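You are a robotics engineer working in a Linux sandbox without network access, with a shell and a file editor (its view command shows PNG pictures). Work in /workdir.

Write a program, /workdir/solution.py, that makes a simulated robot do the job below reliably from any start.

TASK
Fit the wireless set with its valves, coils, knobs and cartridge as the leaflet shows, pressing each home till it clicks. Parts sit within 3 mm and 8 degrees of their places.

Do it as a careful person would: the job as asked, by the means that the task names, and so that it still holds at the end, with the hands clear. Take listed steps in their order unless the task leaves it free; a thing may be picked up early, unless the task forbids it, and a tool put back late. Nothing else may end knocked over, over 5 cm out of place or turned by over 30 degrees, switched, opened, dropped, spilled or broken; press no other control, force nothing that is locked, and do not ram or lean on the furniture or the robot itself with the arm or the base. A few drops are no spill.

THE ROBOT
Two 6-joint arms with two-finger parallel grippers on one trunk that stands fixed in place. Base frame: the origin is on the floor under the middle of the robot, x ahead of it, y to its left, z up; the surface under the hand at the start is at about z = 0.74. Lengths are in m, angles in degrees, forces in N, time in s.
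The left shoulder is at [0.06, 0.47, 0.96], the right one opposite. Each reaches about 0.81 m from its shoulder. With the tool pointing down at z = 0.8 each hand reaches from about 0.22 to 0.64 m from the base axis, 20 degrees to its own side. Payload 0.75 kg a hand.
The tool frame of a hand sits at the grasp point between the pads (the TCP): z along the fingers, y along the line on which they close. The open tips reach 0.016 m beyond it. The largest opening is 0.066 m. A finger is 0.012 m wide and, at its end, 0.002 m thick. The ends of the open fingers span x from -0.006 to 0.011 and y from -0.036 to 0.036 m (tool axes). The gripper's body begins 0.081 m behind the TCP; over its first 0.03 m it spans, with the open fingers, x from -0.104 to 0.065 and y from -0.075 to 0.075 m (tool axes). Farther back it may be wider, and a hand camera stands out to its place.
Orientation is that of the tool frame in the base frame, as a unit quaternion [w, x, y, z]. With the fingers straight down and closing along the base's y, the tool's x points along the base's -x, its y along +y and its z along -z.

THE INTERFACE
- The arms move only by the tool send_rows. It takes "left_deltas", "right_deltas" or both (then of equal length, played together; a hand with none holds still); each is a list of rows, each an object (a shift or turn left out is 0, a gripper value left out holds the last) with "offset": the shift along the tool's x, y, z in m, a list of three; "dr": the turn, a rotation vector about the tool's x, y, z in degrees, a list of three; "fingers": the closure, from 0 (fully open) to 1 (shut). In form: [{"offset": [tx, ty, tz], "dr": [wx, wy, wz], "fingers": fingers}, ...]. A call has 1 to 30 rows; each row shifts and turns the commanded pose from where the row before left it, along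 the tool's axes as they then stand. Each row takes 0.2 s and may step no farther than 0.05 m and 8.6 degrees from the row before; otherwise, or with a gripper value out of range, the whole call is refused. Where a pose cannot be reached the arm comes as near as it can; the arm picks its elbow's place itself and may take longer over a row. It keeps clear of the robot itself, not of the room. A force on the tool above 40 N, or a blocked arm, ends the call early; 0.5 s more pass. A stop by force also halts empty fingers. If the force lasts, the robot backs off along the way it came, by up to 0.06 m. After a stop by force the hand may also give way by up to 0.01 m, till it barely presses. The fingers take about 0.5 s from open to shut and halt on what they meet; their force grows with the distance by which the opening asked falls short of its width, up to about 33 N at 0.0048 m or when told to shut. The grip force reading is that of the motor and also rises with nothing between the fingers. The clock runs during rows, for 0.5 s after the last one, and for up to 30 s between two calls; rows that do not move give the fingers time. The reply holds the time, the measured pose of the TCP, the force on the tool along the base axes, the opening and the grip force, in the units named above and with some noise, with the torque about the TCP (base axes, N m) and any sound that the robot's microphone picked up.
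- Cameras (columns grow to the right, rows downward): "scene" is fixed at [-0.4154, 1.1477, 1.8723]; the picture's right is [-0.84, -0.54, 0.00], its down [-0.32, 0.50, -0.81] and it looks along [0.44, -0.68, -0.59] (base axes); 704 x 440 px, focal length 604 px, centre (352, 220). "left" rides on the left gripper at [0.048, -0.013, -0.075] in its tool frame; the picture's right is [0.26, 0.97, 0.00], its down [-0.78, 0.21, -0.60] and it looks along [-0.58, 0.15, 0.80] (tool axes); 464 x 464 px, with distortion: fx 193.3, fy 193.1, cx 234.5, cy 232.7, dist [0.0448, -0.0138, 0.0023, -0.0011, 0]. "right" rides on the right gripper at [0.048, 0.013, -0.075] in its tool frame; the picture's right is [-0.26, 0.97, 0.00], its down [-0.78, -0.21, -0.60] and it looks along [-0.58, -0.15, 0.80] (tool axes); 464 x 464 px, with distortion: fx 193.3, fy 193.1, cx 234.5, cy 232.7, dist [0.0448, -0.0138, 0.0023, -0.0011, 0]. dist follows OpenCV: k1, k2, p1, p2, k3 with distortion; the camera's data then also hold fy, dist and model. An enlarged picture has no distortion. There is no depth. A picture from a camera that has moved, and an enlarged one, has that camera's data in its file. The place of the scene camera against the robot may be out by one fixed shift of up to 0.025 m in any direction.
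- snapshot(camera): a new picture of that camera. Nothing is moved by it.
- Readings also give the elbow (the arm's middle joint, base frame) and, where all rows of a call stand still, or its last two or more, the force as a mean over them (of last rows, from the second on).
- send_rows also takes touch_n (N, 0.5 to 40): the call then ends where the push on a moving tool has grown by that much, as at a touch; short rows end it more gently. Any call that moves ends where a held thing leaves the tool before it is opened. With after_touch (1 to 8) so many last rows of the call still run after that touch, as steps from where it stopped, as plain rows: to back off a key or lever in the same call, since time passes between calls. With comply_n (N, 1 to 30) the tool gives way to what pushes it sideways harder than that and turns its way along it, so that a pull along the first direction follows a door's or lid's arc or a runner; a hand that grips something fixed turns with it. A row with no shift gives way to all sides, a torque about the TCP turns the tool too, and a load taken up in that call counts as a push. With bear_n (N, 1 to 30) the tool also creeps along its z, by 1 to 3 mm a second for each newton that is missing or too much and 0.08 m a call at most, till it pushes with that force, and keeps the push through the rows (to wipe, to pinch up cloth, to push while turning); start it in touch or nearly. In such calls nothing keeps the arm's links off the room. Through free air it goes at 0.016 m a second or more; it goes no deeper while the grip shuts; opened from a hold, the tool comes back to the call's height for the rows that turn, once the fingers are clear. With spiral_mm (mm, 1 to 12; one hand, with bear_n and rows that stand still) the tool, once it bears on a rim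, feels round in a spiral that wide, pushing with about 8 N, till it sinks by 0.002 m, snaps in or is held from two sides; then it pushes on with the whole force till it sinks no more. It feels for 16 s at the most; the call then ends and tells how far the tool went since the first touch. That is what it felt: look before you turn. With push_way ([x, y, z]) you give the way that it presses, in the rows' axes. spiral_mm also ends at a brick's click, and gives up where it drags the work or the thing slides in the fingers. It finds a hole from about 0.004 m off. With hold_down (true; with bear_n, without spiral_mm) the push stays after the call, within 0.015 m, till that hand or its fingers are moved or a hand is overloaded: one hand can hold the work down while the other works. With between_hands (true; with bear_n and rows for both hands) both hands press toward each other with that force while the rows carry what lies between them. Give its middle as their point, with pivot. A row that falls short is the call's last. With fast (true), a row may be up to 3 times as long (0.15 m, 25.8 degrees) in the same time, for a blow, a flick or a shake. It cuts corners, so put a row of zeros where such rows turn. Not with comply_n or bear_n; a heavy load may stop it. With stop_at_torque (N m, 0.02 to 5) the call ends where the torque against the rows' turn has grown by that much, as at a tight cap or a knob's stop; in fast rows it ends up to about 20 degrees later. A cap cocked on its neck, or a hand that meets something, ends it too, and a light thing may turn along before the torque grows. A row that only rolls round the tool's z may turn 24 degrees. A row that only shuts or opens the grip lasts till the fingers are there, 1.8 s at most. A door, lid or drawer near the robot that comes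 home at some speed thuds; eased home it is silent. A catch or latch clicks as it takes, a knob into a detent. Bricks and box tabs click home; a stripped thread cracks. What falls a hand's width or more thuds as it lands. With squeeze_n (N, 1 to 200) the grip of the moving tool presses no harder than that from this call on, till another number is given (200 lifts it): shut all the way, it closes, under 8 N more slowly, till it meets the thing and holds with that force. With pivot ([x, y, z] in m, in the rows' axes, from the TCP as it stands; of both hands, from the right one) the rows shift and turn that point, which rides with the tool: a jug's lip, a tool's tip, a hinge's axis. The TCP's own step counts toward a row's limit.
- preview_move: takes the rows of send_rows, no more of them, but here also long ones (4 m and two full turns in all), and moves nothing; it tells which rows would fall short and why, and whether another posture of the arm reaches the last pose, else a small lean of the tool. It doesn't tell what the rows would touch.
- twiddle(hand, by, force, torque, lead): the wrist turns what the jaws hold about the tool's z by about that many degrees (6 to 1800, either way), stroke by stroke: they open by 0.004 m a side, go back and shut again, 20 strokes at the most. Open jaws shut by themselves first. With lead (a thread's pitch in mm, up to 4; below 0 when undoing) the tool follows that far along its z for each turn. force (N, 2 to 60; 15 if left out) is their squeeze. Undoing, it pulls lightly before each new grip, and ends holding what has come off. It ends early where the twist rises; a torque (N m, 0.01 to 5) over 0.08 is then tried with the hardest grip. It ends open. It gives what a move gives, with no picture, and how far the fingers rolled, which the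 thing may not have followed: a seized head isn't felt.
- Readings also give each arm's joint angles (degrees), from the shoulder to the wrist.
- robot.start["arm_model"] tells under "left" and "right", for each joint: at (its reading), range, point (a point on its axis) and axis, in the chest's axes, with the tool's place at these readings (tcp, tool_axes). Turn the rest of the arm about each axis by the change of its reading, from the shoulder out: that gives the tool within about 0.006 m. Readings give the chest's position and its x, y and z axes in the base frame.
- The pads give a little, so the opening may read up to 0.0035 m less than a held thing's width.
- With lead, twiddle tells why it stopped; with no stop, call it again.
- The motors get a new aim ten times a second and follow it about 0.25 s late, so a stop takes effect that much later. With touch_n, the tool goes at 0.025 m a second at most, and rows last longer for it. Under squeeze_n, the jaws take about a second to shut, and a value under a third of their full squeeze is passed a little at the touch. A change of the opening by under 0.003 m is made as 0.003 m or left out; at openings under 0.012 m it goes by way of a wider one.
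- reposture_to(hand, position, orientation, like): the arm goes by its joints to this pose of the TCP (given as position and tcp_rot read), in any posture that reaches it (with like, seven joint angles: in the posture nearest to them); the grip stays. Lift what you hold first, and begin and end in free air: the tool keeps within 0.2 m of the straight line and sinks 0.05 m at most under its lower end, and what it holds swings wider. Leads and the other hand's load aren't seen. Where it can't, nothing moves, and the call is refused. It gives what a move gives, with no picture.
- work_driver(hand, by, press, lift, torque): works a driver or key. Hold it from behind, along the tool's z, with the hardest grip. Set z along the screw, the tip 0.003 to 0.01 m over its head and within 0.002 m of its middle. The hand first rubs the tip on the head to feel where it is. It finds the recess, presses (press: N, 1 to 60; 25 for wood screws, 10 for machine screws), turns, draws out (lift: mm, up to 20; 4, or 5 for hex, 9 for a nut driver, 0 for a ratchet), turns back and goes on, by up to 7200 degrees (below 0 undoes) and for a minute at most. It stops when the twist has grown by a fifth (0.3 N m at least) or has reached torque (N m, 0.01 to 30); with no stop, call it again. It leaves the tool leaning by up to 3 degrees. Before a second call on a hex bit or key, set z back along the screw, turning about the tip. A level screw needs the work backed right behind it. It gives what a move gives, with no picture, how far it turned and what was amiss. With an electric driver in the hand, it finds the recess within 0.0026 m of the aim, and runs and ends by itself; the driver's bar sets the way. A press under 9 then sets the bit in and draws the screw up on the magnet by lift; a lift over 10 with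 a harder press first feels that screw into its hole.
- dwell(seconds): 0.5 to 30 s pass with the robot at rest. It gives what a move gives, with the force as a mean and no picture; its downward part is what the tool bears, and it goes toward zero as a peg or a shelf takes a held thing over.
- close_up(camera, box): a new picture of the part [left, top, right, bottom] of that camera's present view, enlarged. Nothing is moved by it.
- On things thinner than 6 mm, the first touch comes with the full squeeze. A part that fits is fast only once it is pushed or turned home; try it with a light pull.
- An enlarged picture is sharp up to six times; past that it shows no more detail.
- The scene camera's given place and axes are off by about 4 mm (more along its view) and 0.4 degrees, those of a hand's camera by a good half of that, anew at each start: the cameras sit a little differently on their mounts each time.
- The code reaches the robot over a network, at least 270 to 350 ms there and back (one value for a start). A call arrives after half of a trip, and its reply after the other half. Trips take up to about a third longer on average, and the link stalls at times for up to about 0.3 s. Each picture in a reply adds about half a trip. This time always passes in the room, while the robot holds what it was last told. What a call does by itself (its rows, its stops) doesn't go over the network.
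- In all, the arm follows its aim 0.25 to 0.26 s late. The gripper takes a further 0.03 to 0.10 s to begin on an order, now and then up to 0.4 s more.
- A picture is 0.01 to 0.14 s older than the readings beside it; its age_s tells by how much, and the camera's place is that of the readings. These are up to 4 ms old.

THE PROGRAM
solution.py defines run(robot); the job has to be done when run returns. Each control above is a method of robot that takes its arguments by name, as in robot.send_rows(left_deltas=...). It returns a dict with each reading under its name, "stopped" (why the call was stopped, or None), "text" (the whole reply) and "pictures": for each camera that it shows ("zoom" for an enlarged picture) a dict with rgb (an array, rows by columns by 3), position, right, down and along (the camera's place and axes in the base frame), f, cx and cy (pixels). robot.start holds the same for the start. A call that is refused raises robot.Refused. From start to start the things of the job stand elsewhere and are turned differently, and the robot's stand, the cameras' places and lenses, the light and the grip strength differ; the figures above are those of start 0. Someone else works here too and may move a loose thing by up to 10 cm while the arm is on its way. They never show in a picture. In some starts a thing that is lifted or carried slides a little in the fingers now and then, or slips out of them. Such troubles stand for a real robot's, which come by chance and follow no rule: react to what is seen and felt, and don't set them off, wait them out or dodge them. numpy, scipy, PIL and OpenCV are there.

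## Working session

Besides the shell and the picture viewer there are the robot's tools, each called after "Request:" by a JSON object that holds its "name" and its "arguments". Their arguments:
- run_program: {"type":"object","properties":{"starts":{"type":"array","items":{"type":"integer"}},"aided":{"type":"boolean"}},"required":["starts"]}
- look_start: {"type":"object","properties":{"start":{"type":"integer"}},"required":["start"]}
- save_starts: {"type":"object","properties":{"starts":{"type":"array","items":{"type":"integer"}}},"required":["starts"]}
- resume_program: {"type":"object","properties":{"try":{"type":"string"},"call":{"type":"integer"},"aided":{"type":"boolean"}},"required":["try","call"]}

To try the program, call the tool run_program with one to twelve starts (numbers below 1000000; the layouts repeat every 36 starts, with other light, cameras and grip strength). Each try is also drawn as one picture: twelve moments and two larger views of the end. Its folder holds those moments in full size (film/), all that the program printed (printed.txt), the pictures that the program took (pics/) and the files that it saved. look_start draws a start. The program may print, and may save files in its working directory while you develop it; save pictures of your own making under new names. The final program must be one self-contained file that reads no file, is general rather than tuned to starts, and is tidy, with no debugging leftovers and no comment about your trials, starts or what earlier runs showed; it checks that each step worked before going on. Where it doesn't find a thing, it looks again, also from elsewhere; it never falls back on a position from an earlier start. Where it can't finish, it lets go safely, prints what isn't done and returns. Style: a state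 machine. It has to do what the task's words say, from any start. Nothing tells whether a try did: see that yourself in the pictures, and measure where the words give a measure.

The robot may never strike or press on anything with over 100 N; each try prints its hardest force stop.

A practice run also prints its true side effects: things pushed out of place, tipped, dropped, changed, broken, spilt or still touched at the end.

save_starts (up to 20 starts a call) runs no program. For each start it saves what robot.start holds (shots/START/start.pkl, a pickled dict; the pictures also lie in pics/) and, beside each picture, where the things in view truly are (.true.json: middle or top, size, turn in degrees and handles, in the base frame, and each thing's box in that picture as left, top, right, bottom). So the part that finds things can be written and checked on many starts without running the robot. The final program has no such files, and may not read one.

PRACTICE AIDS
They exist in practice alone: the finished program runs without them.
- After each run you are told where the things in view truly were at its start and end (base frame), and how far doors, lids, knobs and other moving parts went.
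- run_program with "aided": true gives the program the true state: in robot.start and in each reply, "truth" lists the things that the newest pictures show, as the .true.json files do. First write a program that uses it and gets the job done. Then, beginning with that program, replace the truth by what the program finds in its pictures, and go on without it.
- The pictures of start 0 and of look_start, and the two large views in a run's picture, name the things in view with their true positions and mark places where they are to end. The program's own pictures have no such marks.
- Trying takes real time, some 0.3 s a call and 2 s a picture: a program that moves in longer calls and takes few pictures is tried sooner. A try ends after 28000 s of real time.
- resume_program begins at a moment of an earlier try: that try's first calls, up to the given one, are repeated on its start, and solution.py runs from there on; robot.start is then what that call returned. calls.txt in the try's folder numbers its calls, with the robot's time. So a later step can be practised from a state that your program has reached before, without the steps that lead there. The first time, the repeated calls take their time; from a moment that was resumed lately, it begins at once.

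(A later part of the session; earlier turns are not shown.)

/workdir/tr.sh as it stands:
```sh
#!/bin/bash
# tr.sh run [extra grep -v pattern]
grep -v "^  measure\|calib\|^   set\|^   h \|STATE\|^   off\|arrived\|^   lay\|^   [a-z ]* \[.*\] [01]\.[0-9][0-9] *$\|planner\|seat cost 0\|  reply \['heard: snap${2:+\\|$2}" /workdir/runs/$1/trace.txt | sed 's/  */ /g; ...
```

Request:
{"name": "run_program", "arguments": {"starts": [14,16,18,19,20,21,22,23]}}

```text
start 14: the program ran to its end; ended at 1849 s after 1352 calls; force stops 0; side effects: none; picture: runs/039_start14/film.png
truly, at the start (base frame, m): wireless set middle [0.484, -0.04, 0.782], turned -89.0 degrees; radio valve middle [0.327, -0.053, 0.758], turned 92.0 degrees; radio valve middle [0.437, -0.447, 0.758], turned 8.0 degrees; radio valve middle [0.327, -0.25, 0.758], turned 68.0 degrees; red coil middle [0.239, 0.084, 0.749], turned 83.0 degrees; green coil middle [0.412, 0.394, 0.749], turned 57.0 degrees; tuning knob middle [0.23, 0.201, 0.751], turned -155.0 degrees; tuning knob middle [0.312, 0.363, 0.751], turned 102.0 degrees; yellow cartridge middle [0.369, -0.549, 0.746], turned 176.0 degrees; valve block middle [0.502, -0.409, 0.752], turned -103.0 degrees; cartridge rest middle [0.33, -0.346, 0.746], turned -90.0 degrees; coil block middle [0.445, 0.264, 0.752], turned -90.0 degrees; leaflet middle [0.709, -0.046, 0.873], turned -90.0 degrees
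truly, at the end (base frame, m): wireless set middle [0.484, -0.04, 0.782], turned -89.0 degrees; radio valve middle [0.537, -0.094, 0.858], turned -179.0 degrees; radio valve middle [0.537, -0.17, 0.857], turned -179.0 degrees; radio valve middle [0.534, -0.02, 0.858], turned -89.0 degrees; red coil middle [0.526, 0.113, 0.847], turned 92.0 degrees; green coil middle [0.527, 0.064, 0.847], turned 93.0 degrees; tuning knob middle [0.442, -0.146, 0.821], turned 101.0 degrees; tuning knob middle [0.437, 0.064, 0.821], turned 87.0 degrees; yellow cartridge middle [0.439, -0.042, 0.816], turned 91.0 degrees; cartridge rest middle [0.33, -0.346, 0.746], turned -90.0 degrees; valve block middle [0.509, -0.41, 0.752], turned -99.0 degrees

start 16: the program ran to its end; ended at 1255 s after 848 calls; force stops 0; side effects: none; picture: runs/039_start16/film.png
truly, at the start (base frame, m): wireless set middle [0.42, -0.016, 0.782], turned 4.0 degrees; radio valve middle [0.287, -0.33, 0.758], turned -120.0 degrees; radio valve middle [0.407, -0.445, 0.758], turned 3.0 degrees; radio valve middle [0.582, -0.484, 0.758], turned -1.0 degrees; red coil middle [0.475, 0.296, 0.749], turned -118.0 degrees; green coil middle [0.65, 0.325, 0.749], turned -56.0 degrees; tuning knob middle [0.33, 0.196, 0.751], turned -18.0 degrees; tuning knob middle [0.249, 0.31, 0.751], turned 6.0 degrees; yellow cartridge middle [0.546, -0.388, 0.746], turned 65.0 degrees; cartridge rest middle [0.38, -0.346, 0.746], turned -90.0 degrees; coil block middle [0.549, 0.277, 0.752], turned -128.0 degrees; valve block middle [0.47, -0.379, 0.752], turned -90.0 degrees
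truly, at the end (base frame, m): wireless set middle [0.42, -0.016, 0.782], turned 4.0 degrees; radio valve middle [0.471, 0.039, 0.857], turned -86.0 degrees; radio valve middle [0.546, 0.043, 0.857], turned -176.0 degrees; red coil middle [0.265, 0.018, 0.847], turned -177.0 degrees; green coil middle [0.314, 0.022, 0.847], turned -177.0 degrees; tuning knob middle [0.528, -0.054, 0.821], turned 34.0 degrees; tuning knob middle [0.319, -0.068, 0.821], turned 79.0 degrees; yellow cartridge middle [0.423, -0.061, 0.816], turned -176.0 degrees; cartridge rest middle [0.38, -0.346, 0.746], turned -90.0 degrees; valve block middle [0.47, -0.379, 0.752], turned -90.0 degrees

start 18: the program ran to its end; ended at 1264 s after 899 calls; force stops 0; side effects: none; picture: runs/039_start18/film.png
truly, at the start (base frame, m): wireless set middle [0.373, -0.07, 0.782], turned -90.0 degrees; radio valve middle [0.492, -0.564, 0.758], turned 177.0 degrees; radio valve middle [0.261, -0.409, 0.758], turned 110.0 degrees; radio valve middle [0.384, -0.577, 0.758], turned -146.0 degrees; red coil middle [0.539, -0.136, 0.749], turned 102.0 degrees; green coil middle [0.529, 0.224, 0.749], turned 27.0 degrees; tuning knob middle [0.328, 0.253, 0.751], turned -176.0 degrees; tuning knob middle [0.406, 0.371, 0.751], turned -2.0 degrees; yellow cartridge middle [0.616, -0.365, 0.746], turned -147.0 degrees; coil block middle [0.445, 0.214, 0.752], turned -90.0 degrees; cartridge rest middle [0.331, -0.396, 0.746], turned -91.0 degrees; valve block middle [0.427, -0.458, 0.752], turned -82.0 degrees; leaflet middle [0.702, -0.073, 0.873], turned -91.0 degrees
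truly, at the end (base frame, m): wireless set middle [0.373, -0.07, 0.782], turned -90.0 degrees; radio valve middle [0.423, -0.05, 0.857], turned -180.0 degrees; radio valve middle [0.422, -0.199, 0.857], turned -180.0 degrees; radio valve middle [0.424, -0.125, 0.857], turned -180.0 degrees; red coil middle [0.418, 0.082, 0.847], turned -89.0 degrees; green coil middle [0.418, 0.033, 0.847], turned 91.0 degrees; tuning knob middle [0.328, -0.175, 0.821], turned 74.0 degrees; tuning knob middle [0.328, 0.035, 0.821], turned -100.0 degrees; yellow cartridge middle [0.328, -0.071, 0.816], turned 90.0 degrees; valve block middle [0.427, -0.458, 0.752], turned -82.0 degrees; cartridge rest middle [0.331, -0.396, 0.746], turned -91.0 degrees

start 19: the program ran to its end; ended at 1112 s after 788 calls; force stops 0; side effects: none; picture: runs/039_start19/film.png
truly, at the start (base frame, m): wireless set middle [0.44, -0.046, 0.782], turned -90.0 degrees; radio valve middle [0.602, -0.254, 0.758], turned -35.0 degrees; radio valve middle [0.4, -0.453, 0.757], turned 152.0 degrees; radio valve middle [0.591, -0.452, 0.758], turned -56.0 degrees; red coil middle [0.347, 0.321, 0.749], turned -138.0 degrees; green coil middle [0.604, 0.368, 0.749], turned -33.0 degrees; tuning knob middle [0.263, 0.171, 0.751], turned 147.0 degrees; tuning knob middle [0.489, 0.452, 0.751], turned 177.0 degrees; yellow cartridge middle [0.453, -0.546, 0.746], turned -25.0 degrees; cartridge rest middle [0.38, -0.346, 0.746], turned -90.0 degrees; valve block middle [0.49, -0.381, 0.752], turned -90.0 degrees; coil block middle [0.586, 0.274, 0.752], turned -61.0 degrees; leaflet middle [0.763, -0.054, 0.873], turned -89.0 degrees
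truly, at the end (base frame, m): wireless set middle [0.44, -0.046, 0.782], turned -90.0 degrees; radio valve middle [0.49, -0.175, 0.857], turned 180.0 degrees; radio valve middle [0.49, -0.101, 0.857], turned 90.0 degrees; radio valve middle [0.49, -0.026, 0.857], turned 180.0 degrees; red coil middle [0.485, 0.106, 0.847], turned 89.0 degrees; green coil middle [0.485, 0.057, 0.847], turned 90.0 degrees; tuning knob middle [0.395, 0.059, 0.821], turned 50.0 degrees; tuning knob middle [0.395, -0.151, 0.821], turned -10.0 degrees; yellow cartridge middle [0.395, -0.045, 0.816], turned 90.0 degrees; cartridge rest middle [0.38, -0.346, 0.746], turned -90.0 degrees; valve block middle [0.49, -0.381, 0.752], turned -90.0 degrees

start 20: the program ran to its end; ended at 1311 s after 855 calls; force stops 0; side effects: none; picture: runs/039_start20/film.png
truly, at the start (base frame, m): wireless set middle [0.402, -0.089, 0.782], turned -91.0 degrees; radio valve middle [0.26, -0.372, 0.758], turned -73.0 degrees; radio valve middle [0.548, -0.341, 0.758], turned -2.0 degrees; radio valve middle [0.4, -0.498, 0.758], turned 161.0 degrees; red coil middle [0.442, 0.312, 0.749], turned -81.0 degrees; green coil middle [0.244, -0.006, 0.749], turned -81.0 degrees; tuning knob middle [0.208, 0.103, 0.751], turned 4.0 degrees; tuning knob middle [0.227, 0.267, 0.751], turned 27.0 degrees; yellow cartridge middle [0.258, -0.495, 0.746], turned 47.0 degrees; coil block middle [0.389, 0.235, 0.752], turned -79.0 degrees; cartridge rest middle [0.33, -0.396, 0.746], turned -90.0 degrees; leaflet middle [0.665, -0.034, 0.873], turned -97.0 degrees; valve block middle [0.479, -0.446, 0.752], turned -83.0 degrees
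truly, at the end (base frame, m): wireless set middle [0.402, -0.089, 0.782], turned -91.0 degrees; radio valve middle [0.451, -0.22, 0.857], turned 179.0 degrees; radio valve middle [0.453, -0.07, 0.858], turned 179.0 degrees; radio valve middle [0.451, -0.144, 0.857], turned 179.0 degrees; red coil middle [0.448, 0.063, 0.847], turned 89.0 degrees; green coil middle [0.448, 0.014, 0.847], turned -90.0 degrees; tuning knob middle [0.358, 0.017, 0.821], turned 19.0 degrees; tuning knob middle [0.356, -0.193, 0.821], turned 86.0 degrees; yellow cartridge middle [0.357, -0.088, 0.816], turned -91.0 degrees; cartridge rest middle [0.33, -0.396, 0.746], turned -90.0 degrees; valve block middle [0.479, -0.446, 0.752], turned -83.0 degrees

start 21: the program ran to its end; ended at 1220 s after 784 calls; force stops 0; side effects: none; picture: runs/039_start21/film.png
truly, at the start (base frame, m): wireless set middle [0.409, -0.101, 0.782], turned 83.0 degrees; radio valve middle [0.359, -0.454, 0.758], turned 90.0 degrees; radio valve middle [0.481, -0.416, 0.758], turned -161.0 degrees; radio valve middle [0.603, -0.298, 0.758], turned -127.0 degrees; red coil middle [0.471, 0.389, 0.749], turned 36.0 degrees; green coil middle [0.366, 0.177, 0.749], turned 164.0 degrees; tuning knob middle [0.421, 0.323, 0.751], turned 6.0 degrees; tuning knob middle [0.641, 0.043, 0.751], turned 137.0 degrees; yellow cartridge middle [0.694, -0.395, 0.746], turned 168.0 degrees; coil block middle [0.545, 0.214, 0.752], turned -90.0 degrees; cartridge rest middle [0.43, -0.396, 0.746], turned -90.0 degrees
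truly, at the end (base frame, m): wireless set middle [0.409, -0.101, 0.782], turned 83.0 degrees; radio valve middle [0.367, -0.04, 0.857], turned 173.0 degrees; radio valve middle [0.375, 0.034, 0.857], turned 173.0 degrees; radio valve middle [0.357, -0.114, 0.857], turned 173.0 degrees; red coil middle [0.345, -0.246, 0.847], turned 81.0 degrees; green coil middle [0.352, -0.197, 0.847], turned 82.0 degrees; tuning knob middle [0.467, -0.002, 0.821], turned -177.0 degrees; tuning knob middle [0.441, -0.211, 0.821], turned -128.0 degrees; yellow cartridge middle [0.454, -0.108, 0.816], turned -97.0 degrees; cartridge rest middle [0.43, -0.396, 0.746], turned -90.0 degrees

start 22: the program ran to its end; ended at 1152 s after 797 calls; force stops 0; side effects: none; picture: runs/039_start22/film.png
truly, at the start (base frame, m): wireless set middle [0.423, -0.082, 0.782], turned 0.0 degrees; radio valve middle [0.503, -0.366, 0.758], turned 152.0 degrees; radio valve middle [0.658, -0.428, 0.757], turned -52.0 degrees; radio valve middle [0.318, -0.407, 0.758], turned 69.0 degrees; red coil middle [0.287, 0.323, 0.749], turned -89.0 degrees; green coil middle [0.341, 0.214, 0.749], turned 40.0 degrees; tuning knob middle [0.464, 0.098, 0.751], turned -35.0 degrees; tuning knob middle [0.377, 0.357, 0.751], turned -81.0 degrees; yellow cartridge middle [0.547, -0.216, 0.746], turned -176.0 degrees; coil block middle [0.495, 0.264, 0.752], turned -90.0 degrees; cartridge rest middle [0.38, -0.346, 0.746], turned -90.0 degrees
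truly, at the end (base frame, m): wireless set middle [0.423, -0.082, 0.782], turned 0.0 degrees; radio valve middle [0.403, -0.032, 0.857], turned -90.0 degrees; radio valve middle [0.478, -0.032, 0.857], turned -90.0 degrees; radio valve middle [0.552, -0.03, 0.858], turned -90.0 degrees; red coil middle [0.271, -0.037, 0.847], turned 179.0 degrees; green coil middle [0.32, -0.037, 0.847], turned -180.0 degrees; tuning knob middle [0.528, -0.127, 0.821], turned 160.0 degrees; tuning knob middle [0.318, -0.127, 0.821], turned 179.0 degrees; yellow cartridge middle [0.424, -0.127, 0.816], turned 0.0 degrees; cartridge rest middle [0.38, -0.346, 0.746], turned -90.0 degrees

start 23: the program ran to its end; ended at 1660 s after 1050 calls; force stops 0; side effects: none; picture: runs/039_start23/film.png
truly, at the start (base frame, m): wireless set middle [0.459, -0.055, 0.782], turned 84.0 degrees; radio valve middle [0.318, -0.306, 0.758], turned 118.0 degrees; radio valve middle [0.318, -0.375, 0.758], turned 175.0 degrees; radio valve middle [0.704, -0.456, 0.758], turned -41.0 degrees; red coil middle [0.489, 0.395, 0.749], turned -139.0 degrees; green coil middle [0.561, 0.374, 0.749], turned -4.0 degrees; tuning knob middle [0.303, 0.23, 0.751], turned -83.0 degrees; tuning knob middle [0.344, 0.333, 0.751], turned 130.0 degrees; yellow cartridge middle [0.637, -0.525, 0.746], turned -69.0 degrees; cartridge rest middle [0.38, -0.346, 0.746], turned -90.0 degrees; valve block middle [0.49, -0.381, 0.752], turned -90.0 degrees; coil block middle [0.495, 0.264, 0.752], turned -90.0 degrees; leaflet middle [0.731, -0.106, 0.873], turned -96.0 degrees
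truly, at the end (base frame, m): wireless set middle [0.46, -0.061, 0.782], turned 85.0 degrees; radio valve middle [0.42, 0.072, 0.857], turned -95.0 degrees; radio valve middle [0.409, -0.077, 0.857], turned 175.0 degrees; radio valve middle [0.416, -0.003, 0.857], turned 175.0 degrees; red coil middle [0.403, -0.209, 0.847], turned 85.0 degrees; green coil middle [0.407, -0.16, 0.847], turned 86.0 degrees; tuning knob middle [0.513, 0.04, 0.821], turned -9.0 degrees; tuning knob middle [0.497, -0.17, 0.821], turned -155.0 degrees; yellow cartridge middle [0.505, -0.066, 0.816], turned 85.0 degrees; cartridge rest middle [0.38, -0.346, 0.746], turned -90.0 degrees; valve block middle [0.49, -0.381, 0.752], turned -90.0 degrees
```

```bash
cd /workdir && ./sm.py 039
```

```text
039_start14  Cre* Klepe×4peep !left arm cannot reach there!_ Krepp* Klep* Gleepp* Rl Rleep* Vreepeeepepepepepepppeppep_ >Vl_ Vreepe !valve slipped out!S VrS Vrepp* Vreppeepp*(z0.2 m0.46) Vrep×6(z-0.3 m0.54 no)P(z2.4 m0.60 no) I(z3.7 m0.55) cpu183 | 
039_start16  Creppepep×5(z2.2 m0.58 no)P(z5.6 m0.50 no)(z4.5 m0.78) Klep* Klep* >Gl_ Glep* >Rl_ Rlep* Vreepeep* Vr !right arm was stopped:  8 (right hand): held thing left tool; commande!S Vreeepp*(z1.6 m0.45) Vrep* I cpu132 | 
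039_start18  Crep*(z4. m0.76) Klepeeeppp* Klepp* >Gleep* >Rr_ Rre* >Vr !right arm was stopped:  6 (right hand): held thing left tool; commande!S >Vr_ >Vr_ Vreppp* Vrep*SS >Vr_ Vreeppp* I(z5.5 m0.53) cpu174 | 
039_start19  Cre* Klep* Klepp* >Gl_ Glep* Rle×7p* Vreep* Vreeepp* Vrepeeppp* I(z2.8 m0.49) cpu119 | 
039_start20  Crepp(z2.2 m0.83 no)P(z3.9 m0.76 no) KlSSS Kleepp* Klepp* >Rl !left arm was stopped:  8 (left hand): held thing left tool; commanded !S Rlep* >Gr_ Grep* >Vr_ Vr >Vreepp* Vreepp* Vreepp* I cpu184 | 
039_start21  Cr Crep* ~Kl~S >Kl_ Klep* Krepp* Rle* Gle* Vreep*(z0.8 m0.49) Vreepp* >Vr_ Vreepeeppp* I cpu134 | 
039_start22  Cr Crep* >Kl_ Klep* Krep* Gl !left arm was stopped:  8 (left hand): held thing left tool; commanded !S Gleep* Rl !left arm was stopped:  6 (left hand): held thing left tool; commanded !S Rlep* Vreeppp* Vr[thud] !right arm was stopped:  14 (right hand): held thing left tool; command!S Vreep*(z1.8 m0.36) Vreepep×4*(z3.7 m0.57) I cpu128 | 
039_start23  Crepppep×5(z5.7 m0.78 no)P(z5.1 m0.68 no)(z3.5 m0.63) Klepep×5(z11.6 m0.02 no)P(z14.6 m0.00 no) !left arm cannot reach there!P(z13.6 m0.00 no) !left arm cannot reach there!P !set is not where it was!LP(z12.4 m0.01 no)(z9.1 m0.01 no)SSS Klep* >Kl_ Krepp* >Gl_ Rlep !left arm was stopped:  5 (left hand): held thing left tool; commanded !(z2.1 m0.88 no)P(z-1.2 m0.84 no)(z-3.4 m0.87) Gle×5p* Vreep* Vreppeeppp* Vreep* I(z3.1 m0.60) cpu149 | 
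```

View /workdir/runs/039_start16/film.png

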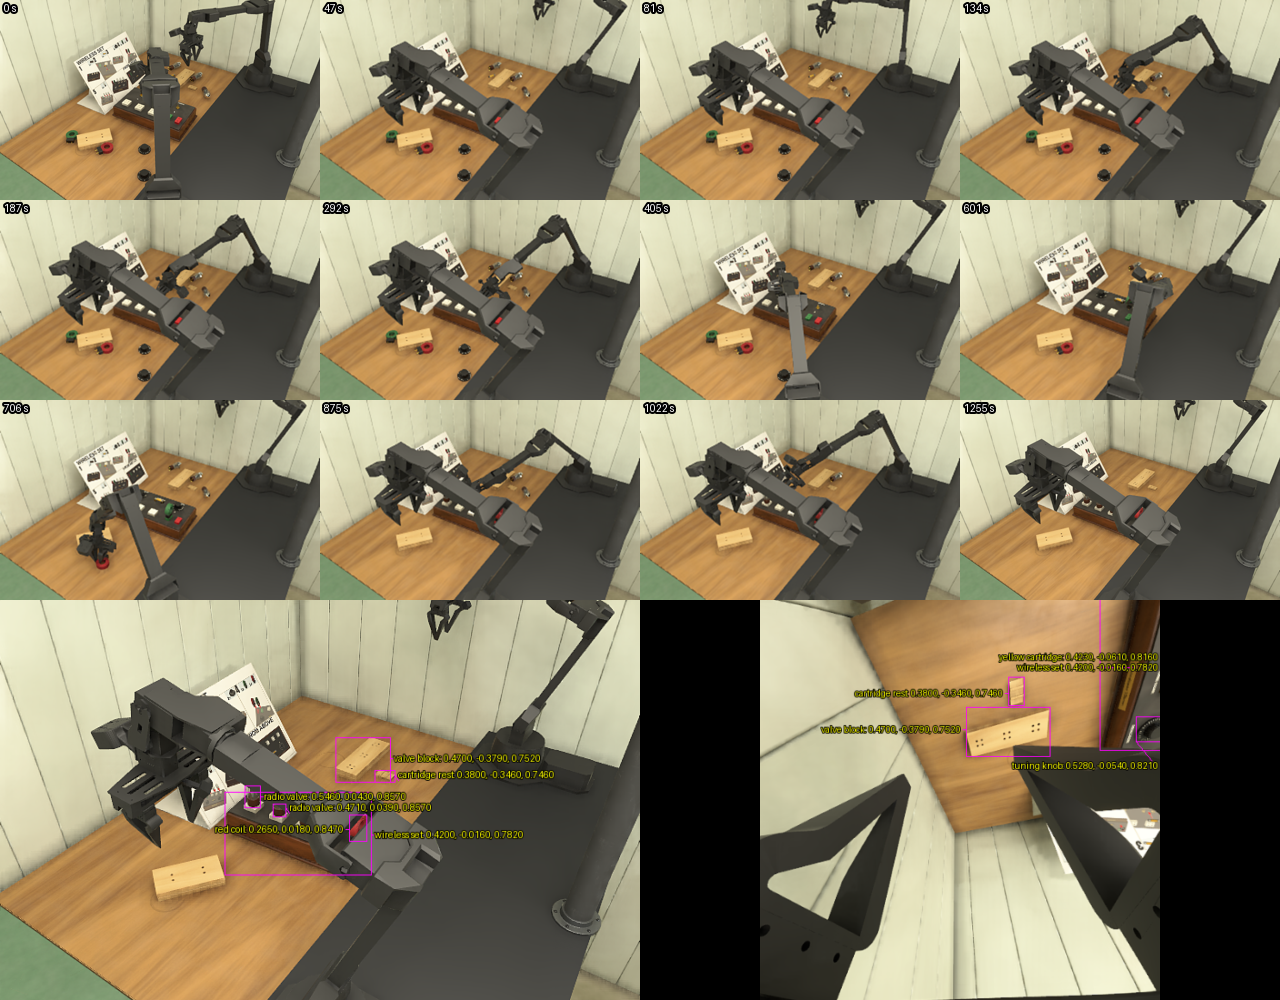

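Request:
{"name": "run_program", "arguments": {"starts": [25,26,27,28,29,30,31,32,33,34,35]}}

```text
start 25: the program ran to its end; ended at 1307 s after 826 calls; force stops 0; side effects: none; picture: runs/040_start25/film.png
truly, at the start (base frame, m): wireless set middle [0.429, -0.141, 0.782], turned -92.0 degrees; radio valve middle [0.394, -0.519, 0.758], turned -110.0 degrees; radio valve middle [0.287, -0.405, 0.758], turned 169.0 degrees; radio valve middle [0.586, -0.331, 0.758], turned -157.0 degrees; red coil middle [0.576, -0.091, 0.749], turned -46.0 degrees; green coil middle [0.356, 0.296, 0.749], turned -61.0 degrees; tuning knob middle [0.611, 0.111, 0.751], turned 66.0 degrees; tuning knob middle [0.31, 0.175, 0.751], turned 157.0 degrees; yellow cartridge middle [0.399, -0.397, 0.746], turned -165.0 degrees; coil block middle [0.495, 0.164, 0.752], turned -90.0 degrees; cartridge rest middle [0.38, -0.446, 0.746], turned -90.0 degrees; valve block middle [0.49, -0.481, 0.752], turned -90.0 degrees
truly, at the end (base frame, m): wireless set middle [0.429, -0.141, 0.782], turned -92.0 degrees; radio valve middle [0.474, -0.273, 0.857], turned 88.0 degrees; radio valve middle [0.477, -0.197, 0.857], turned -92.0 degrees; radio valve middle [0.479, -0.122, 0.857], turned 178.0 degrees; red coil middle [0.478, 0.01, 0.847], turned 90.0 degrees; green coil middle [0.477, -0.039, 0.847], turned 89.0 degrees; tuning knob middle [0.387, -0.034, 0.821], turned 1.0 degrees; tuning knob middle [0.381, -0.244, 0.821], turned 49.0 degrees; yellow cartridge middle [0.384, -0.139, 0.816], turned -92.0 degrees; cartridge rest middle [0.38, -0.446, 0.746], turned -90.0 degrees; wooden key middle [0.345, 0.643, 0.747], turned -85.0 degrees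; valve block middle [0.49, -0.481, 0.752], turned -90.0 degrees

start 26: the program ran to its end; ended at 1339 s after 829 calls; force stops 0; side effects: none; picture: runs/040_start26/film.png
truly, at the start (base frame, m): wireless set middle [0.473, -0.079, 0.782], turned -91.0 degrees; radio valve middle [0.634, -0.555, 0.758], turned -2.0 degrees; radio valve middle [0.378, -0.359, 0.759], turned -39.0 degrees; radio valve middle [0.429, -0.528, 0.758], turned -113.0 degrees; red coil middle [0.567, 0.327, 0.749], turned 148.0 degrees; green coil middle [0.656, 0.243, 0.749], turned 33.0 degrees; tuning knob middle [0.462, 0.193, 0.751], turned 58.0 degrees; tuning knob middle [0.298, 0.202, 0.751], turned 0.0 degrees; yellow cartridge middle [0.666, -0.356, 0.746], turned 41.0 degrees; cartridge rest middle [0.433, -0.398, 0.746], turned -91.0 degrees; coil block middle [0.564, 0.222, 0.752], turned -95.0 degrees
truly, at the end (base frame, m): wireless set middle [0.473, -0.079, 0.782], turned -91.0 degrees; radio valve middle [0.523, -0.06, 0.857], turned 179.0 degrees; radio valve middle [0.52, -0.209, 0.857], turned 179.0 degrees; radio valve middle [0.521, -0.135, 0.857], turned -91.0 degrees; red coil middle [0.52, 0.072, 0.847], turned 89.0 degrees; green coil middle [0.52, 0.023, 0.847], turned -92.0 degrees; tuning knob middle [0.43, 0.027, 0.821], turned 90.0 degrees; tuning knob middle [0.426, -0.183, 0.821], turned -91.0 degrees; yellow cartridge middle [0.428, -0.077, 0.816], turned 89.0 degrees; cartridge rest middle [0.434, -0.398, 0.746], turned -92.0 degrees

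start 27: the program ran to its end; ended at 1168 s after 736 calls; force stops 0; side effects: none; picture: runs/040_start27/film.png
truly, at the start (base frame, m): wireless set middle [0.39, -0.046, 0.782], turned -90.0 degrees; radio valve middle [0.563, -0.262, 0.758], turned -57.0 degrees; radio valve middle [0.369, -0.368, 0.758], turned 17.0 degrees; radio valve middle [0.407, -0.539, 0.758], turned 84.0 degrees; red coil middle [0.232, 0.001, 0.749], turned -118.0 degrees; green coil middle [0.304, 0.407, 0.749], turned 71.0 degrees; tuning knob middle [0.229, 0.185, 0.751], turned -106.0 degrees; tuning knob middle [0.316, 0.34, 0.751], turned -72.0 degrees; yellow cartridge middle [0.34, -0.427, 0.746], turned -23.0 degrees; cartridge rest middle [0.33, -0.346, 0.746], turned -90.0 degrees; valve block middle [0.426, -0.381, 0.752], turned -93.0 degrees; coil block middle [0.445, 0.264, 0.752], turned -90.0 degrees; leaflet middle [0.703, -0.013, 0.873], turned -89.0 degrees
truly, at the end (base frame, m): wireless set middle [0.39, -0.046, 0.782], turned -90.0 degrees; radio valve middle [0.44, -0.101, 0.857], turned 0.0 degrees; radio valve middle [0.439, -0.178, 0.858], turned -90.0 degrees; radio valve middle [0.44, -0.026, 0.857], turned 180.0 degrees; red coil middle [0.435, 0.106, 0.847], turned 90.0 degrees; green coil middle [0.435, 0.057, 0.847], turned 90.0 degrees; tuning knob middle [0.345, 0.059, 0.821], turned 150.0 degrees; tuning knob middle [0.345, -0.151, 0.821], turned 163.0 degrees; yellow cartridge middle [0.345, -0.045, 0.817], turned 90.0 degrees; valve block middle [0.426, -0.381, 0.752], turned -93.0 degrees; cartridge rest middle [0.315, -0.339, 0.746], turned -93.0 degrees

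start 28: the program ran to its end; ended at 1519 s after 958 calls; force stops 0; side effects: none; picture: runs/040_start28/film.png
truly, at the start (base frame, m): wireless set middle [0.471, -0.133, 0.782], turned -95.0 degrees; radio valve middle [0.325, -0.499, 0.758], turned 165.0 degrees; radio valve middle [0.303, -0.411, 0.758], turned 106.0 degrees; radio valve middle [0.358, -0.57, 0.757], turned -123.0 degrees; red coil middle [0.594, 0.103, 0.749], turned 139.0 degrees; green coil middle [0.591, 0.253, 0.749], turned 2.0 degrees; tuning knob middle [0.277, 0.269, 0.751], turned -62.0 degrees; tuning knob middle [0.316, 0.157, 0.751], turned 88.0 degrees; yellow cartridge middle [0.296, -0.208, 0.746], turned -95.0 degrees; cartridge rest middle [0.38, -0.446, 0.746], turned -90.0 degrees; coil block middle [0.491, 0.164, 0.752], turned -95.0 degrees; valve block middle [0.49, -0.481, 0.752], turned -90.0 degrees; leaflet middle [0.711, -0.229, 0.873], turned -89.0 degrees
truly, at the end (base frame, m): wireless set middle [0.471, -0.133, 0.782], turned -95.0 degrees; radio valve middle [0.515, -0.191, 0.858], turned -95.0 degrees; radio valve middle [0.51, -0.266, 0.857], turned -95.0 degrees; radio valve middle [0.522, -0.118, 0.857], turned -5.0 degrees; red coil middle [0.529, 0.014, 0.847], turned -95.0 degrees; green coil middle [0.525, -0.035, 0.847], turned -96.0 degrees; tuning knob middle [0.435, -0.025, 0.821], turned 25.0 degrees; tuning knob middle [0.417, -0.234, 0.821], turned -25.0 degrees; yellow cartridge middle [0.426, -0.129, 0.816], turned 85.0 degrees; cartridge rest middle [0.38, -0.446, 0.746], turned -90.0 degrees; wooden key middle [0.345, 0.643, 0.747], turned -85.0 degrees; valve block middle [0.49, -0.481, 0.752],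 turned -90.0 degrees

start 29: the program ran to its end; ended at 1094 s after 663 calls; force stops 0; side effects: none; picture: runs/040_start29/film.png
truly, at the start (base frame, m): wireless set middle [0.555, -0.143, 0.782], turned -85.0 degrees; radio valve middle [0.521, -0.653, 0.758], turned -118.0 degrees; radio valve middle [0.572, -0.484, 0.758], turned 169.0 degrees; radio valve middle [0.529, -0.373, 0.758], turned 80.0 degrees; red coil middle [0.645, 0.222, 0.749], turned -112.0 degrees; green coil middle [0.44, 0.183, 0.749], turned -14.0 degrees; tuning knob middle [0.368, 0.081, 0.751], turned -153.0 degrees; tuning knob middle [0.409, 0.273, 0.751], turned 60.0 degrees; yellow cartridge middle [0.378, -0.291, 0.746], turned 98.0 degrees; coil block middle [0.573, 0.164, 0.752], turned -84.0 degrees; cartridge rest middle [0.43, -0.446, 0.746], turned -90.0 degrees
truly, at the end (base frame, m): wireless set middle [0.555, -0.143, 0.782], turned -85.0 degrees; radio valve middle [0.609, -0.193, 0.857], turned -175.0 degrees; radio valve middle [0.615, -0.268, 0.857], turned -85.0 degrees; radio valve middle [0.603, -0.119, 0.857], turned -175.0 degrees; red coil middle [0.586, 0.012, 0.847], turned 96.0 degrees; green coil middle [0.591, -0.037, 0.847], turned -85.0 degrees; tuning knob middle [0.519, -0.252, 0.821], turned 125.0 degrees; tuning knob middle [0.501, -0.042, 0.821], turned -101.0 degrees; yellow cartridge middle [0.51, -0.148, 0.816], turned 95.0 degrees; cartridge rest middle [0.43, -0.446, 0.746], turned -90.0 degrees

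start 30: the program ran to its end; ended at 1303 s after 802 calls; force stops 0; side effects: none; picture: runs/040_start30/film.png
truly, at the start (base frame, m): wireless set middle [0.445, -0.074, 0.782], turned -91.0 degrees; radio valve middle [0.385, -0.37, 0.758], turned 155.0 degrees; radio valve middle [0.555, -0.306, 0.758], turned 36.0 degrees; radio valve middle [0.275, -0.439, 0.758], turned -177.0 degrees; red coil middle [0.572, 0.276, 0.749], turned -144.0 degrees; green coil middle [0.514, 0.364, 0.749], turned 104.0 degrees; tuning knob middle [0.347, 0.231, 0.751], turned -141.0 degrees; tuning knob middle [0.251, -0.106, 0.751], turned -22.0 degrees; yellow cartridge middle [0.402, -0.538, 0.746], turned 71.0 degrees; coil block middle [0.48, 0.25, 0.752], turned -111.0 degrees; cartridge rest middle [0.33, -0.396, 0.746], turned -90.0 degrees; leaflet middle [0.682, -0.018, 0.873], turned -91.0 degrees; valve block middle [0.491, -0.409, 0.752], turned -91.0 degrees
truly, at the end (base frame, m): wireless set middle [0.445, -0.074, 0.782], turned -91.0 degrees; radio valve middle [0.493, -0.205, 0.857], turned -91.0 degrees; radio valve middle [0.496, -0.054, 0.857], turned 89.0 degrees; radio valve middle [0.494, -0.129, 0.857], turned -91.0 degrees; red coil middle [0.492, 0.078, 0.847], turned 89.0 degrees; green coil middle [0.492, 0.029, 0.847], turned 90.0 degrees; tuning knob middle [0.402, 0.032, 0.821], turned 154.0 degrees; tuning knob middle [0.399, -0.178, 0.821], turned -120.0 degrees; yellow cartridge middle [0.4, -0.074, 0.816], turned 89.0 degrees; cartridge rest middle [0.33, -0.396, 0.746], turned -90.0 degrees; valve block middle [0.491, -0.409, 0.752], turned -91.0 degrees

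start 31: the program ran to its end; ended at 1048 s after 763 calls; force stops 0; side effects: none; picture: runs/040_start31/film.png
truly, at the start (base frame, m): wireless set middle [0.418, -0.053, 0.782], turned -96.0 degrees; radio valve middle [0.368, -0.419, 0.758], turned 177.0 degrees; radio valve middle [0.447, -0.571, 0.758], turned 80.0 degrees; radio valve middle [0.335, -0.495, 0.758], turned 126.0 degrees; red coil middle [0.423, 0.359, 0.749], turned -108.0 degrees; green coil middle [0.342, 0.379, 0.749], turned -102.0 degrees; tuning knob middle [0.217, 0.199, 0.751], turned 42.0 degrees; tuning knob middle [0.309, 0.292, 0.751], turned 23.0 degrees; yellow cartridge middle [0.217, -0.342, 0.746], turned 23.0 degrees; cartridge rest middle [0.33, -0.346, 0.746], turned -90.0 degrees; valve block middle [0.434, -0.434, 0.752], turned -96.0 degrees; coil block middle [0.511, 0.34, 0.752], turned -69.0 degrees; leaflet middle [0.696, 0.018, 0.873], turned -95.0 degrees
truly, at the end (base frame, m): wireless set middle [0.418, -0.053, 0.782], turned -96.0 degrees; radio valve middle [0.453, -0.189, 0.857], turned 174.0 degrees; radio valve middle [0.47, -0.039, 0.857], turned 174.0 degrees; radio valve middle [0.463, -0.114, 0.857], turned 174.0 degrees; red coil middle [0.479, 0.093, 0.847], turned 85.0 degrees; green coil middle [0.474, 0.044, 0.847], turned 84.0 degrees; tuning knob middle [0.362, -0.153, 0.821], turned 127.0 degrees; tuning knob middle [0.384, 0.056, 0.821], turned -96.0 degrees; yellow cartridge middle [0.373, -0.049, 0.817], turned -96.0 degrees; valve block middle [0.434, -0.432, 0.752], turned -96.0 degrees; cartridge rest middle [0.335, -0.343, 0.746], turned -90.0 degrees

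start 32: the program ran to its end; ended at 1224 s after 718 calls; force stops 0; side effects: none; picture: runs/040_start32/film.png
truly, at the start (base frame, m): wireless set middle [0.442, -0.027, 0.782], turned -90.0 degrees; radio valve middle [0.592, -0.113, 0.758], turned -13.0 degrees; radio valve middle [0.279, -0.234, 0.758], turned -169.0 degrees; radio valve middle [0.439, -0.242, 0.758], turned 127.0 degrees; red coil middle [0.383, 0.26, 0.749], turned 161.0 degrees; green coil middle [0.471, 0.35, 0.749], turned 175.0 degrees; tuning knob middle [0.264, -0.026, 0.751], turned -112.0 degrees; tuning knob middle [0.602, 0.053, 0.751], turned 13.0 degrees; yellow cartridge middle [0.309, -0.336, 0.746], turned -101.0 degrees; coil block middle [0.578, 0.278, 0.752], turned -63.0 degrees; cartridge rest middle [0.38, -0.346, 0.746], turned -90.0 degrees; valve block middle [0.493, -0.362, 0.752], turned -90.0 degrees
truly, at the end (base frame, m): wireless set middle [0.442, -0.027, 0.782], turned -90.0 degrees; radio valve middle [0.493, -0.082, 0.857], turned 90.0 degrees; radio valve middle [0.492, -0.157, 0.857], turned -180.0 degrees; red coil middle [0.487, 0.125, 0.847], turned 89.0 degrees; tuning knob middle [0.397, -0.132, 0.821], turned 150.0 degrees; tuning knob middle [0.397, 0.078, 0.821], turned -80.0 degrees; cartridge rest middle [0.38, -0.346, 0.746], turned -90.0 degrees; valve block middle [0.493, -0.362, 0.752], turned -90.0 degrees

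start 33: the program ran to its end; ended at 1188 s after 734 calls; force stops 0; side effects: none; picture: runs/040_start33/film.png
truly, at the start (base frame, m): wireless set middle [0.435, -0.038, 0.782], turned -91.0 degrees; radio valve middle [0.342, -0.328, 0.758], turned -18.0 degrees; radio valve middle [0.418, -0.397, 0.758], turned -175.0 degrees; radio valve middle [0.557, -0.379, 0.758], turned -158.0 degrees; red coil middle [0.587, 0.317, 0.749], turned -102.0 degrees; green coil middle [0.446, 0.367, 0.749], turned 164.0 degrees; tuning knob middle [0.268, 0.235, 0.751], turned 6.0 degrees; tuning knob middle [0.316, 0.366, 0.751], turned -9.0 degrees; yellow cartridge middle [0.289, -0.224, 0.746], turned 100.0 degrees; cartridge rest middle [0.38, -0.346, 0.746], turned -90.0 degrees; valve block middle [0.49, -0.381, 0.752], turned -90.0 degrees; coil block middle [0.464, 0.264, 0.752], turned -107.0 degrees; leaflet middle [0.725, -0.036, 0.873], turned -80.0 degrees
truly, at the end (base frame, m): wireless set middle [0.435, -0.038, 0.782], turned -91.0 degrees; radio valve middle [0.485, -0.019, 0.857], turned 179.0 degrees; radio valve middle [0.484, -0.094, 0.857], turned 179.0 degrees; radio valve middle [0.482, -0.169, 0.857], turned 179.0 degrees; red coil middle [0.483, 0.113, 0.847], turned 89.0 degrees; green coil middle [0.482, 0.064, 0.847], turned 90.0 degrees; tuning knob middle [0.387, -0.142, 0.821], turned 63.0 degrees; tuning knob middle [0.392, 0.068, 0.821], turned -52.0 degrees; yellow cartridge middle [0.39, -0.037, 0.816], turned -91.0 degrees; cartridge rest middle [0.38, -0.346, 0.746], turned -90.0 degrees; valve block middle [0.49, -0.381, 0.752], turned -90.0 degrees

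start 34: the program ran to its end; ended at 1024 s after 693 calls; force stops 0; side effects: none; picture: runs/040_start34/film.png
truly, at the start (base frame, m): wireless set middle [0.472, 0.004, 0.782], turned -18.0 degrees; radio valve middle [0.526, -0.443, 0.764], turned -87.0 degrees; radio valve middle [0.643, -0.439, 0.758], turned -25.0 degrees; radio valve middle [0.427, -0.271, 0.757], turned -80.0 degrees; red coil middle [0.265, 0.293, 0.749], turned 12.0 degrees; green coil middle [0.306, 0.367, 0.749], turned -107.0 degrees; tuning knob middle [0.332, 0.271, 0.751], turned 66.0 degrees; tuning knob middle [0.51, 0.395, 0.751], turned 61.0 degrees; yellow cartridge middle [0.32, -0.367, 0.746], turned -124.0 degrees; cartridge rest middle [0.43, -0.346, 0.746], turned -90.0 degrees; valve block middle [0.529, -0.296, 0.752], turned -85.0 degrees; coil block middle [0.545, 0.264, 0.752], turned -90.0 degrees
truly, at the end (base frame, m): wireless set middle [0.472, 0.004, 0.782], turned -18.0 degrees; radio valve middle [0.541, 0.035, 0.857], turned -108.0 degrees; radio valve middle [0.469, 0.058, 0.857], turned -108.0 degrees; radio valve middle [0.61, 0.01, 0.858], turned 162.0 degrees; red coil middle [0.342, 0.094, 0.847], turned 161.0 degrees; green coil middle [0.389, 0.079, 0.847], turned 161.0 degrees; tuning knob middle [0.359, -0.006, 0.821], turned 82.0 degrees; tuning knob middle [0.558, -0.072, 0.821], turned 96.0 degrees; yellow cartridge middle [0.458, -0.039, 0.816], turned -18.0 degrees; cartridge rest middle [0.43, -0.346, 0.746], turned -90.0 degrees

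start 35: the program did not end by itself; ended at 414 s after 277 calls; force stops 0; side effects: none; picture: runs/040_start35/film.png
truly, at the start (base frame, m): wireless set middle [0.348, -0.143, 0.782], turned 92.0 degrees; radio valve middle [0.53, -0.22, 0.758], turned 136.0 degrees; radio valve middle [0.382, -0.45, 0.761], turned 6.0 degrees; radio valve middle [0.469, -0.62, 0.758], turned 113.0 degrees; red coil middle [0.574, -0.15, 0.749], turned -172.0 degrees; green coil middle [0.428, 0.312, 0.749], turned 158.0 degrees; tuning knob middle [0.592, 0.235, 0.751], turned 14.0 degrees; tuning knob middle [0.331, 0.139, 0.751], turned -167.0 degrees; yellow cartridge middle [0.295, -0.473, 0.746], turned -102.0 degrees; cartridge rest middle [0.361, -0.41, 0.746], turned -68.0 degrees; valve block middle [0.49, -0.481, 0.752], turned -90.0 degrees; coil block middle [0.455, 0.203, 0.752], turned -100.0 degrees
truly, at the end (base frame, m): wireless set middle [0.348, -0.143, 0.782], turned 92.0 degrees; radio valve middle [0.53, -0.22, 0.758], turned 136.0 degrees; radio valve middle [0.469, -0.62, 0.758], turned 113.0 degrees; red coil middle [0.574, -0.15, 0.749], turned -172.0 degrees; green coil middle [0.428, 0.312, 0.749], turned 158.0 degrees; tuning knob middle [0.349, 0.14, 0.751], turned 135.0 degrees; tuning knob middle [0.388, -0.037, 0.821], turned 122.0 degrees; yellow cartridge middle [0.393, -0.143, 0.816], turned 92.0 degrees; coil block middle [0.455, 0.203, 0.752], turned -100.0 degrees
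```

```bash
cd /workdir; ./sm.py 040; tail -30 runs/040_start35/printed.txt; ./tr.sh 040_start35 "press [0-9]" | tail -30
```

```text
040_start25  Crepp* Krep×4* Klep* Glep* >Rr_ Rlep* Vrepp* Vrepeepeepe×4p×4(z6.3 m0.09 no)P(z6.5 m0.61 no) Vreepp* I(z3.9 m0.53)(z3.6 m0.57) cpu129 | 
040_start26  Cr !right arm was stopped:  4 (right hand): held thing left tool; commande!SSS Crep* Kr Kr Krepp* Klep* Rlep* >Gl >Gl_ Gre* >Vr !right arm was stopped:  7 (right hand): held thing left tool; commande!S >Vr_ !no place to put valve!_ >Vr_ Vrepp* Vreepp* Vrepp* I cpu178 | 
040_start27  Cre* Klep* Klep* Glep* >Rl_ Rleeep* >Vr Vreepp* Vreepp* ~Vr~S Vreepp* I(z3.1 m0.63)(z3.5 m0.54) cpu139 | 
040_start28  Cre* Krep×4* Klepp* >Rl_ >Gl_ Rlepepp* Gre×4pp* Vreeepeppepepepeepp* Vreepp* Vreeppp*(z4. m0.62) I(z3.6 m0.69)(z3.6 m0.57) cpu135 | 
040_start29  Crep* Kl Klep* Krepp* Gl_ >Rl_ Gre* Rleepp* ~Vr~S Vrepp* Vreepp* Vrep*(z-0.9 m0.44) I cpu119 | 
040_start30  Crep* Kr !knob has moved! Kr Kreppp* Klep* Glep* >Rl_[thud] !left arm was stopped:  14 (left hand): held thing left tool; commanded!S Rlep* Vr !right arm was stopped:  8 (right hand): held thing left tool; commande!S >Vr_ Vrepp* Vrepeppp* Vreeppepp* I cpu138 | 
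040_start31  >Cr_ Crep* Kleppp* Klepp* Glep* Rlep* Vre×4peepp*(z0.8 m0.37) >Vr_ Vreepp* Vreppp* I cpu116 | 
040_start32  Cre* ~Kl~S Klepp* Krep* Gleep* Rlep* ~Vr~S Vr_ Vreeppp* >Vr_ Vrep* Vreepp* I cpu129 | 
040_start33  Cre* Kl Kl Klepp* Klepp* Glep* Rleep* Vr >Vr_ >Vr_ Vrepp* Vrep* Vreeepp* I(z-1.1 m0.46) cpu136 | 
040_start34  Crepp(z3.6 m0.75 no)P(z2.9 m0.57 no) Klepp* Klep* Glep* Rle×4pp* Vrepp*(z1.3 m0.49) Vreep*(z0.5 m0.38) Vreepp* I cpu112 | 
040_start35  Crep* Klep×4*S×5 >Kl_ Kr Kr | 
 grip left 0.1 opening 48 tilt 10 True
at grip [0. 2.3 0.9 -0.4 0.2 0.6] [-3. 5.8 1.5]
width 29.8 30.5
held 76 [0.2 -2.5 0.1 0. 0.6 -0.3] merit 0.83
held 77 [0. -0. 0. 0.1 -0. -0. ] merit 0.87
 ENTRY knob 1 [-0. 0.4 -2.1] aside [-0.9 1.6] [-0.9 1.6] bias [0. 0. 0.]
 PRESSED height 8.7 tilt 0.1 slid 0.1 False
 PRESSED height 5.2 tilt 0.7 slid 0.2 False
 PRESSED height 2.3 tilt 0.8 slid 0.2 False
 PRESSED height 0.9 tilt 0.6 slid 0.1 False
 PRESSED height -0.6 tilt 1.2 slid 0.1 True
 CHECK knob 97 [0.1 -0.1 0.2 0.1 -0.2 -0.9] merit 0.91 clicked True
 stray 104 knob [194.4 -15.8 798.9] [197.9 -3. 815.4] tilt 72 merit 0.10
 stray 110 knob [194.5 -209.9 811.3] [198.6 -203.6 829.9] tilt 75 merit 0.24
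 stray 111 green coil [197. -60.8 807.6] [205.1 -76.9 834. ] tilt 149 merit 0.04
 stray 112 green coil [196.5 -100.2 805.5] [189.1 -98.6 817.9] tilt 48 merit 0.04
 stray 113 green coil [196.8 -8.9 823.1] [190.5 -23.9 836.7] tilt 119 merit 0.02
 stray 118 knob [194.8 197.5 805.8] [198. 192.9 823.3] tilt 72 merit 0.22
 stray 119 knob [194.7 61.1 808.3] [196.8 74.4 828.7] tilt 81 merit 0.00
 stray 120 knob [194.9 109.1 799.8] [208.3 120.6 815.1] tilt 90 merit 0.01
 stray 129 knob [400.6 -739. 775.7] [389.9 -714.4 780.6] tilt 141 merit 0.09
 stray 130 knob [194.6 -527.2 774.4] [194. -518.8 793.6] tilt 80 merit 0.01
MOVE knob left 4.4 [596.8 236.7 755.8] transfer
 grip left 4.4 opening 48 tilt 21 True
at grip [0.4 -0.2 -0.7 4.1 -0.6 -8.8] [-7.7 4.8 2.1]
width 29.5 30.5
held 145 [0.1 -4.1 0. 0.4 -0. -1.9] merit 0.89
held 146 [-0. -0. -0. -0.1 0. -0. ] merit 0.88
MOVE knob right 0.8 [278.9 121.2 752.3] 
MOVE knob right 1.0 [352. 142.1 753. ] 
```

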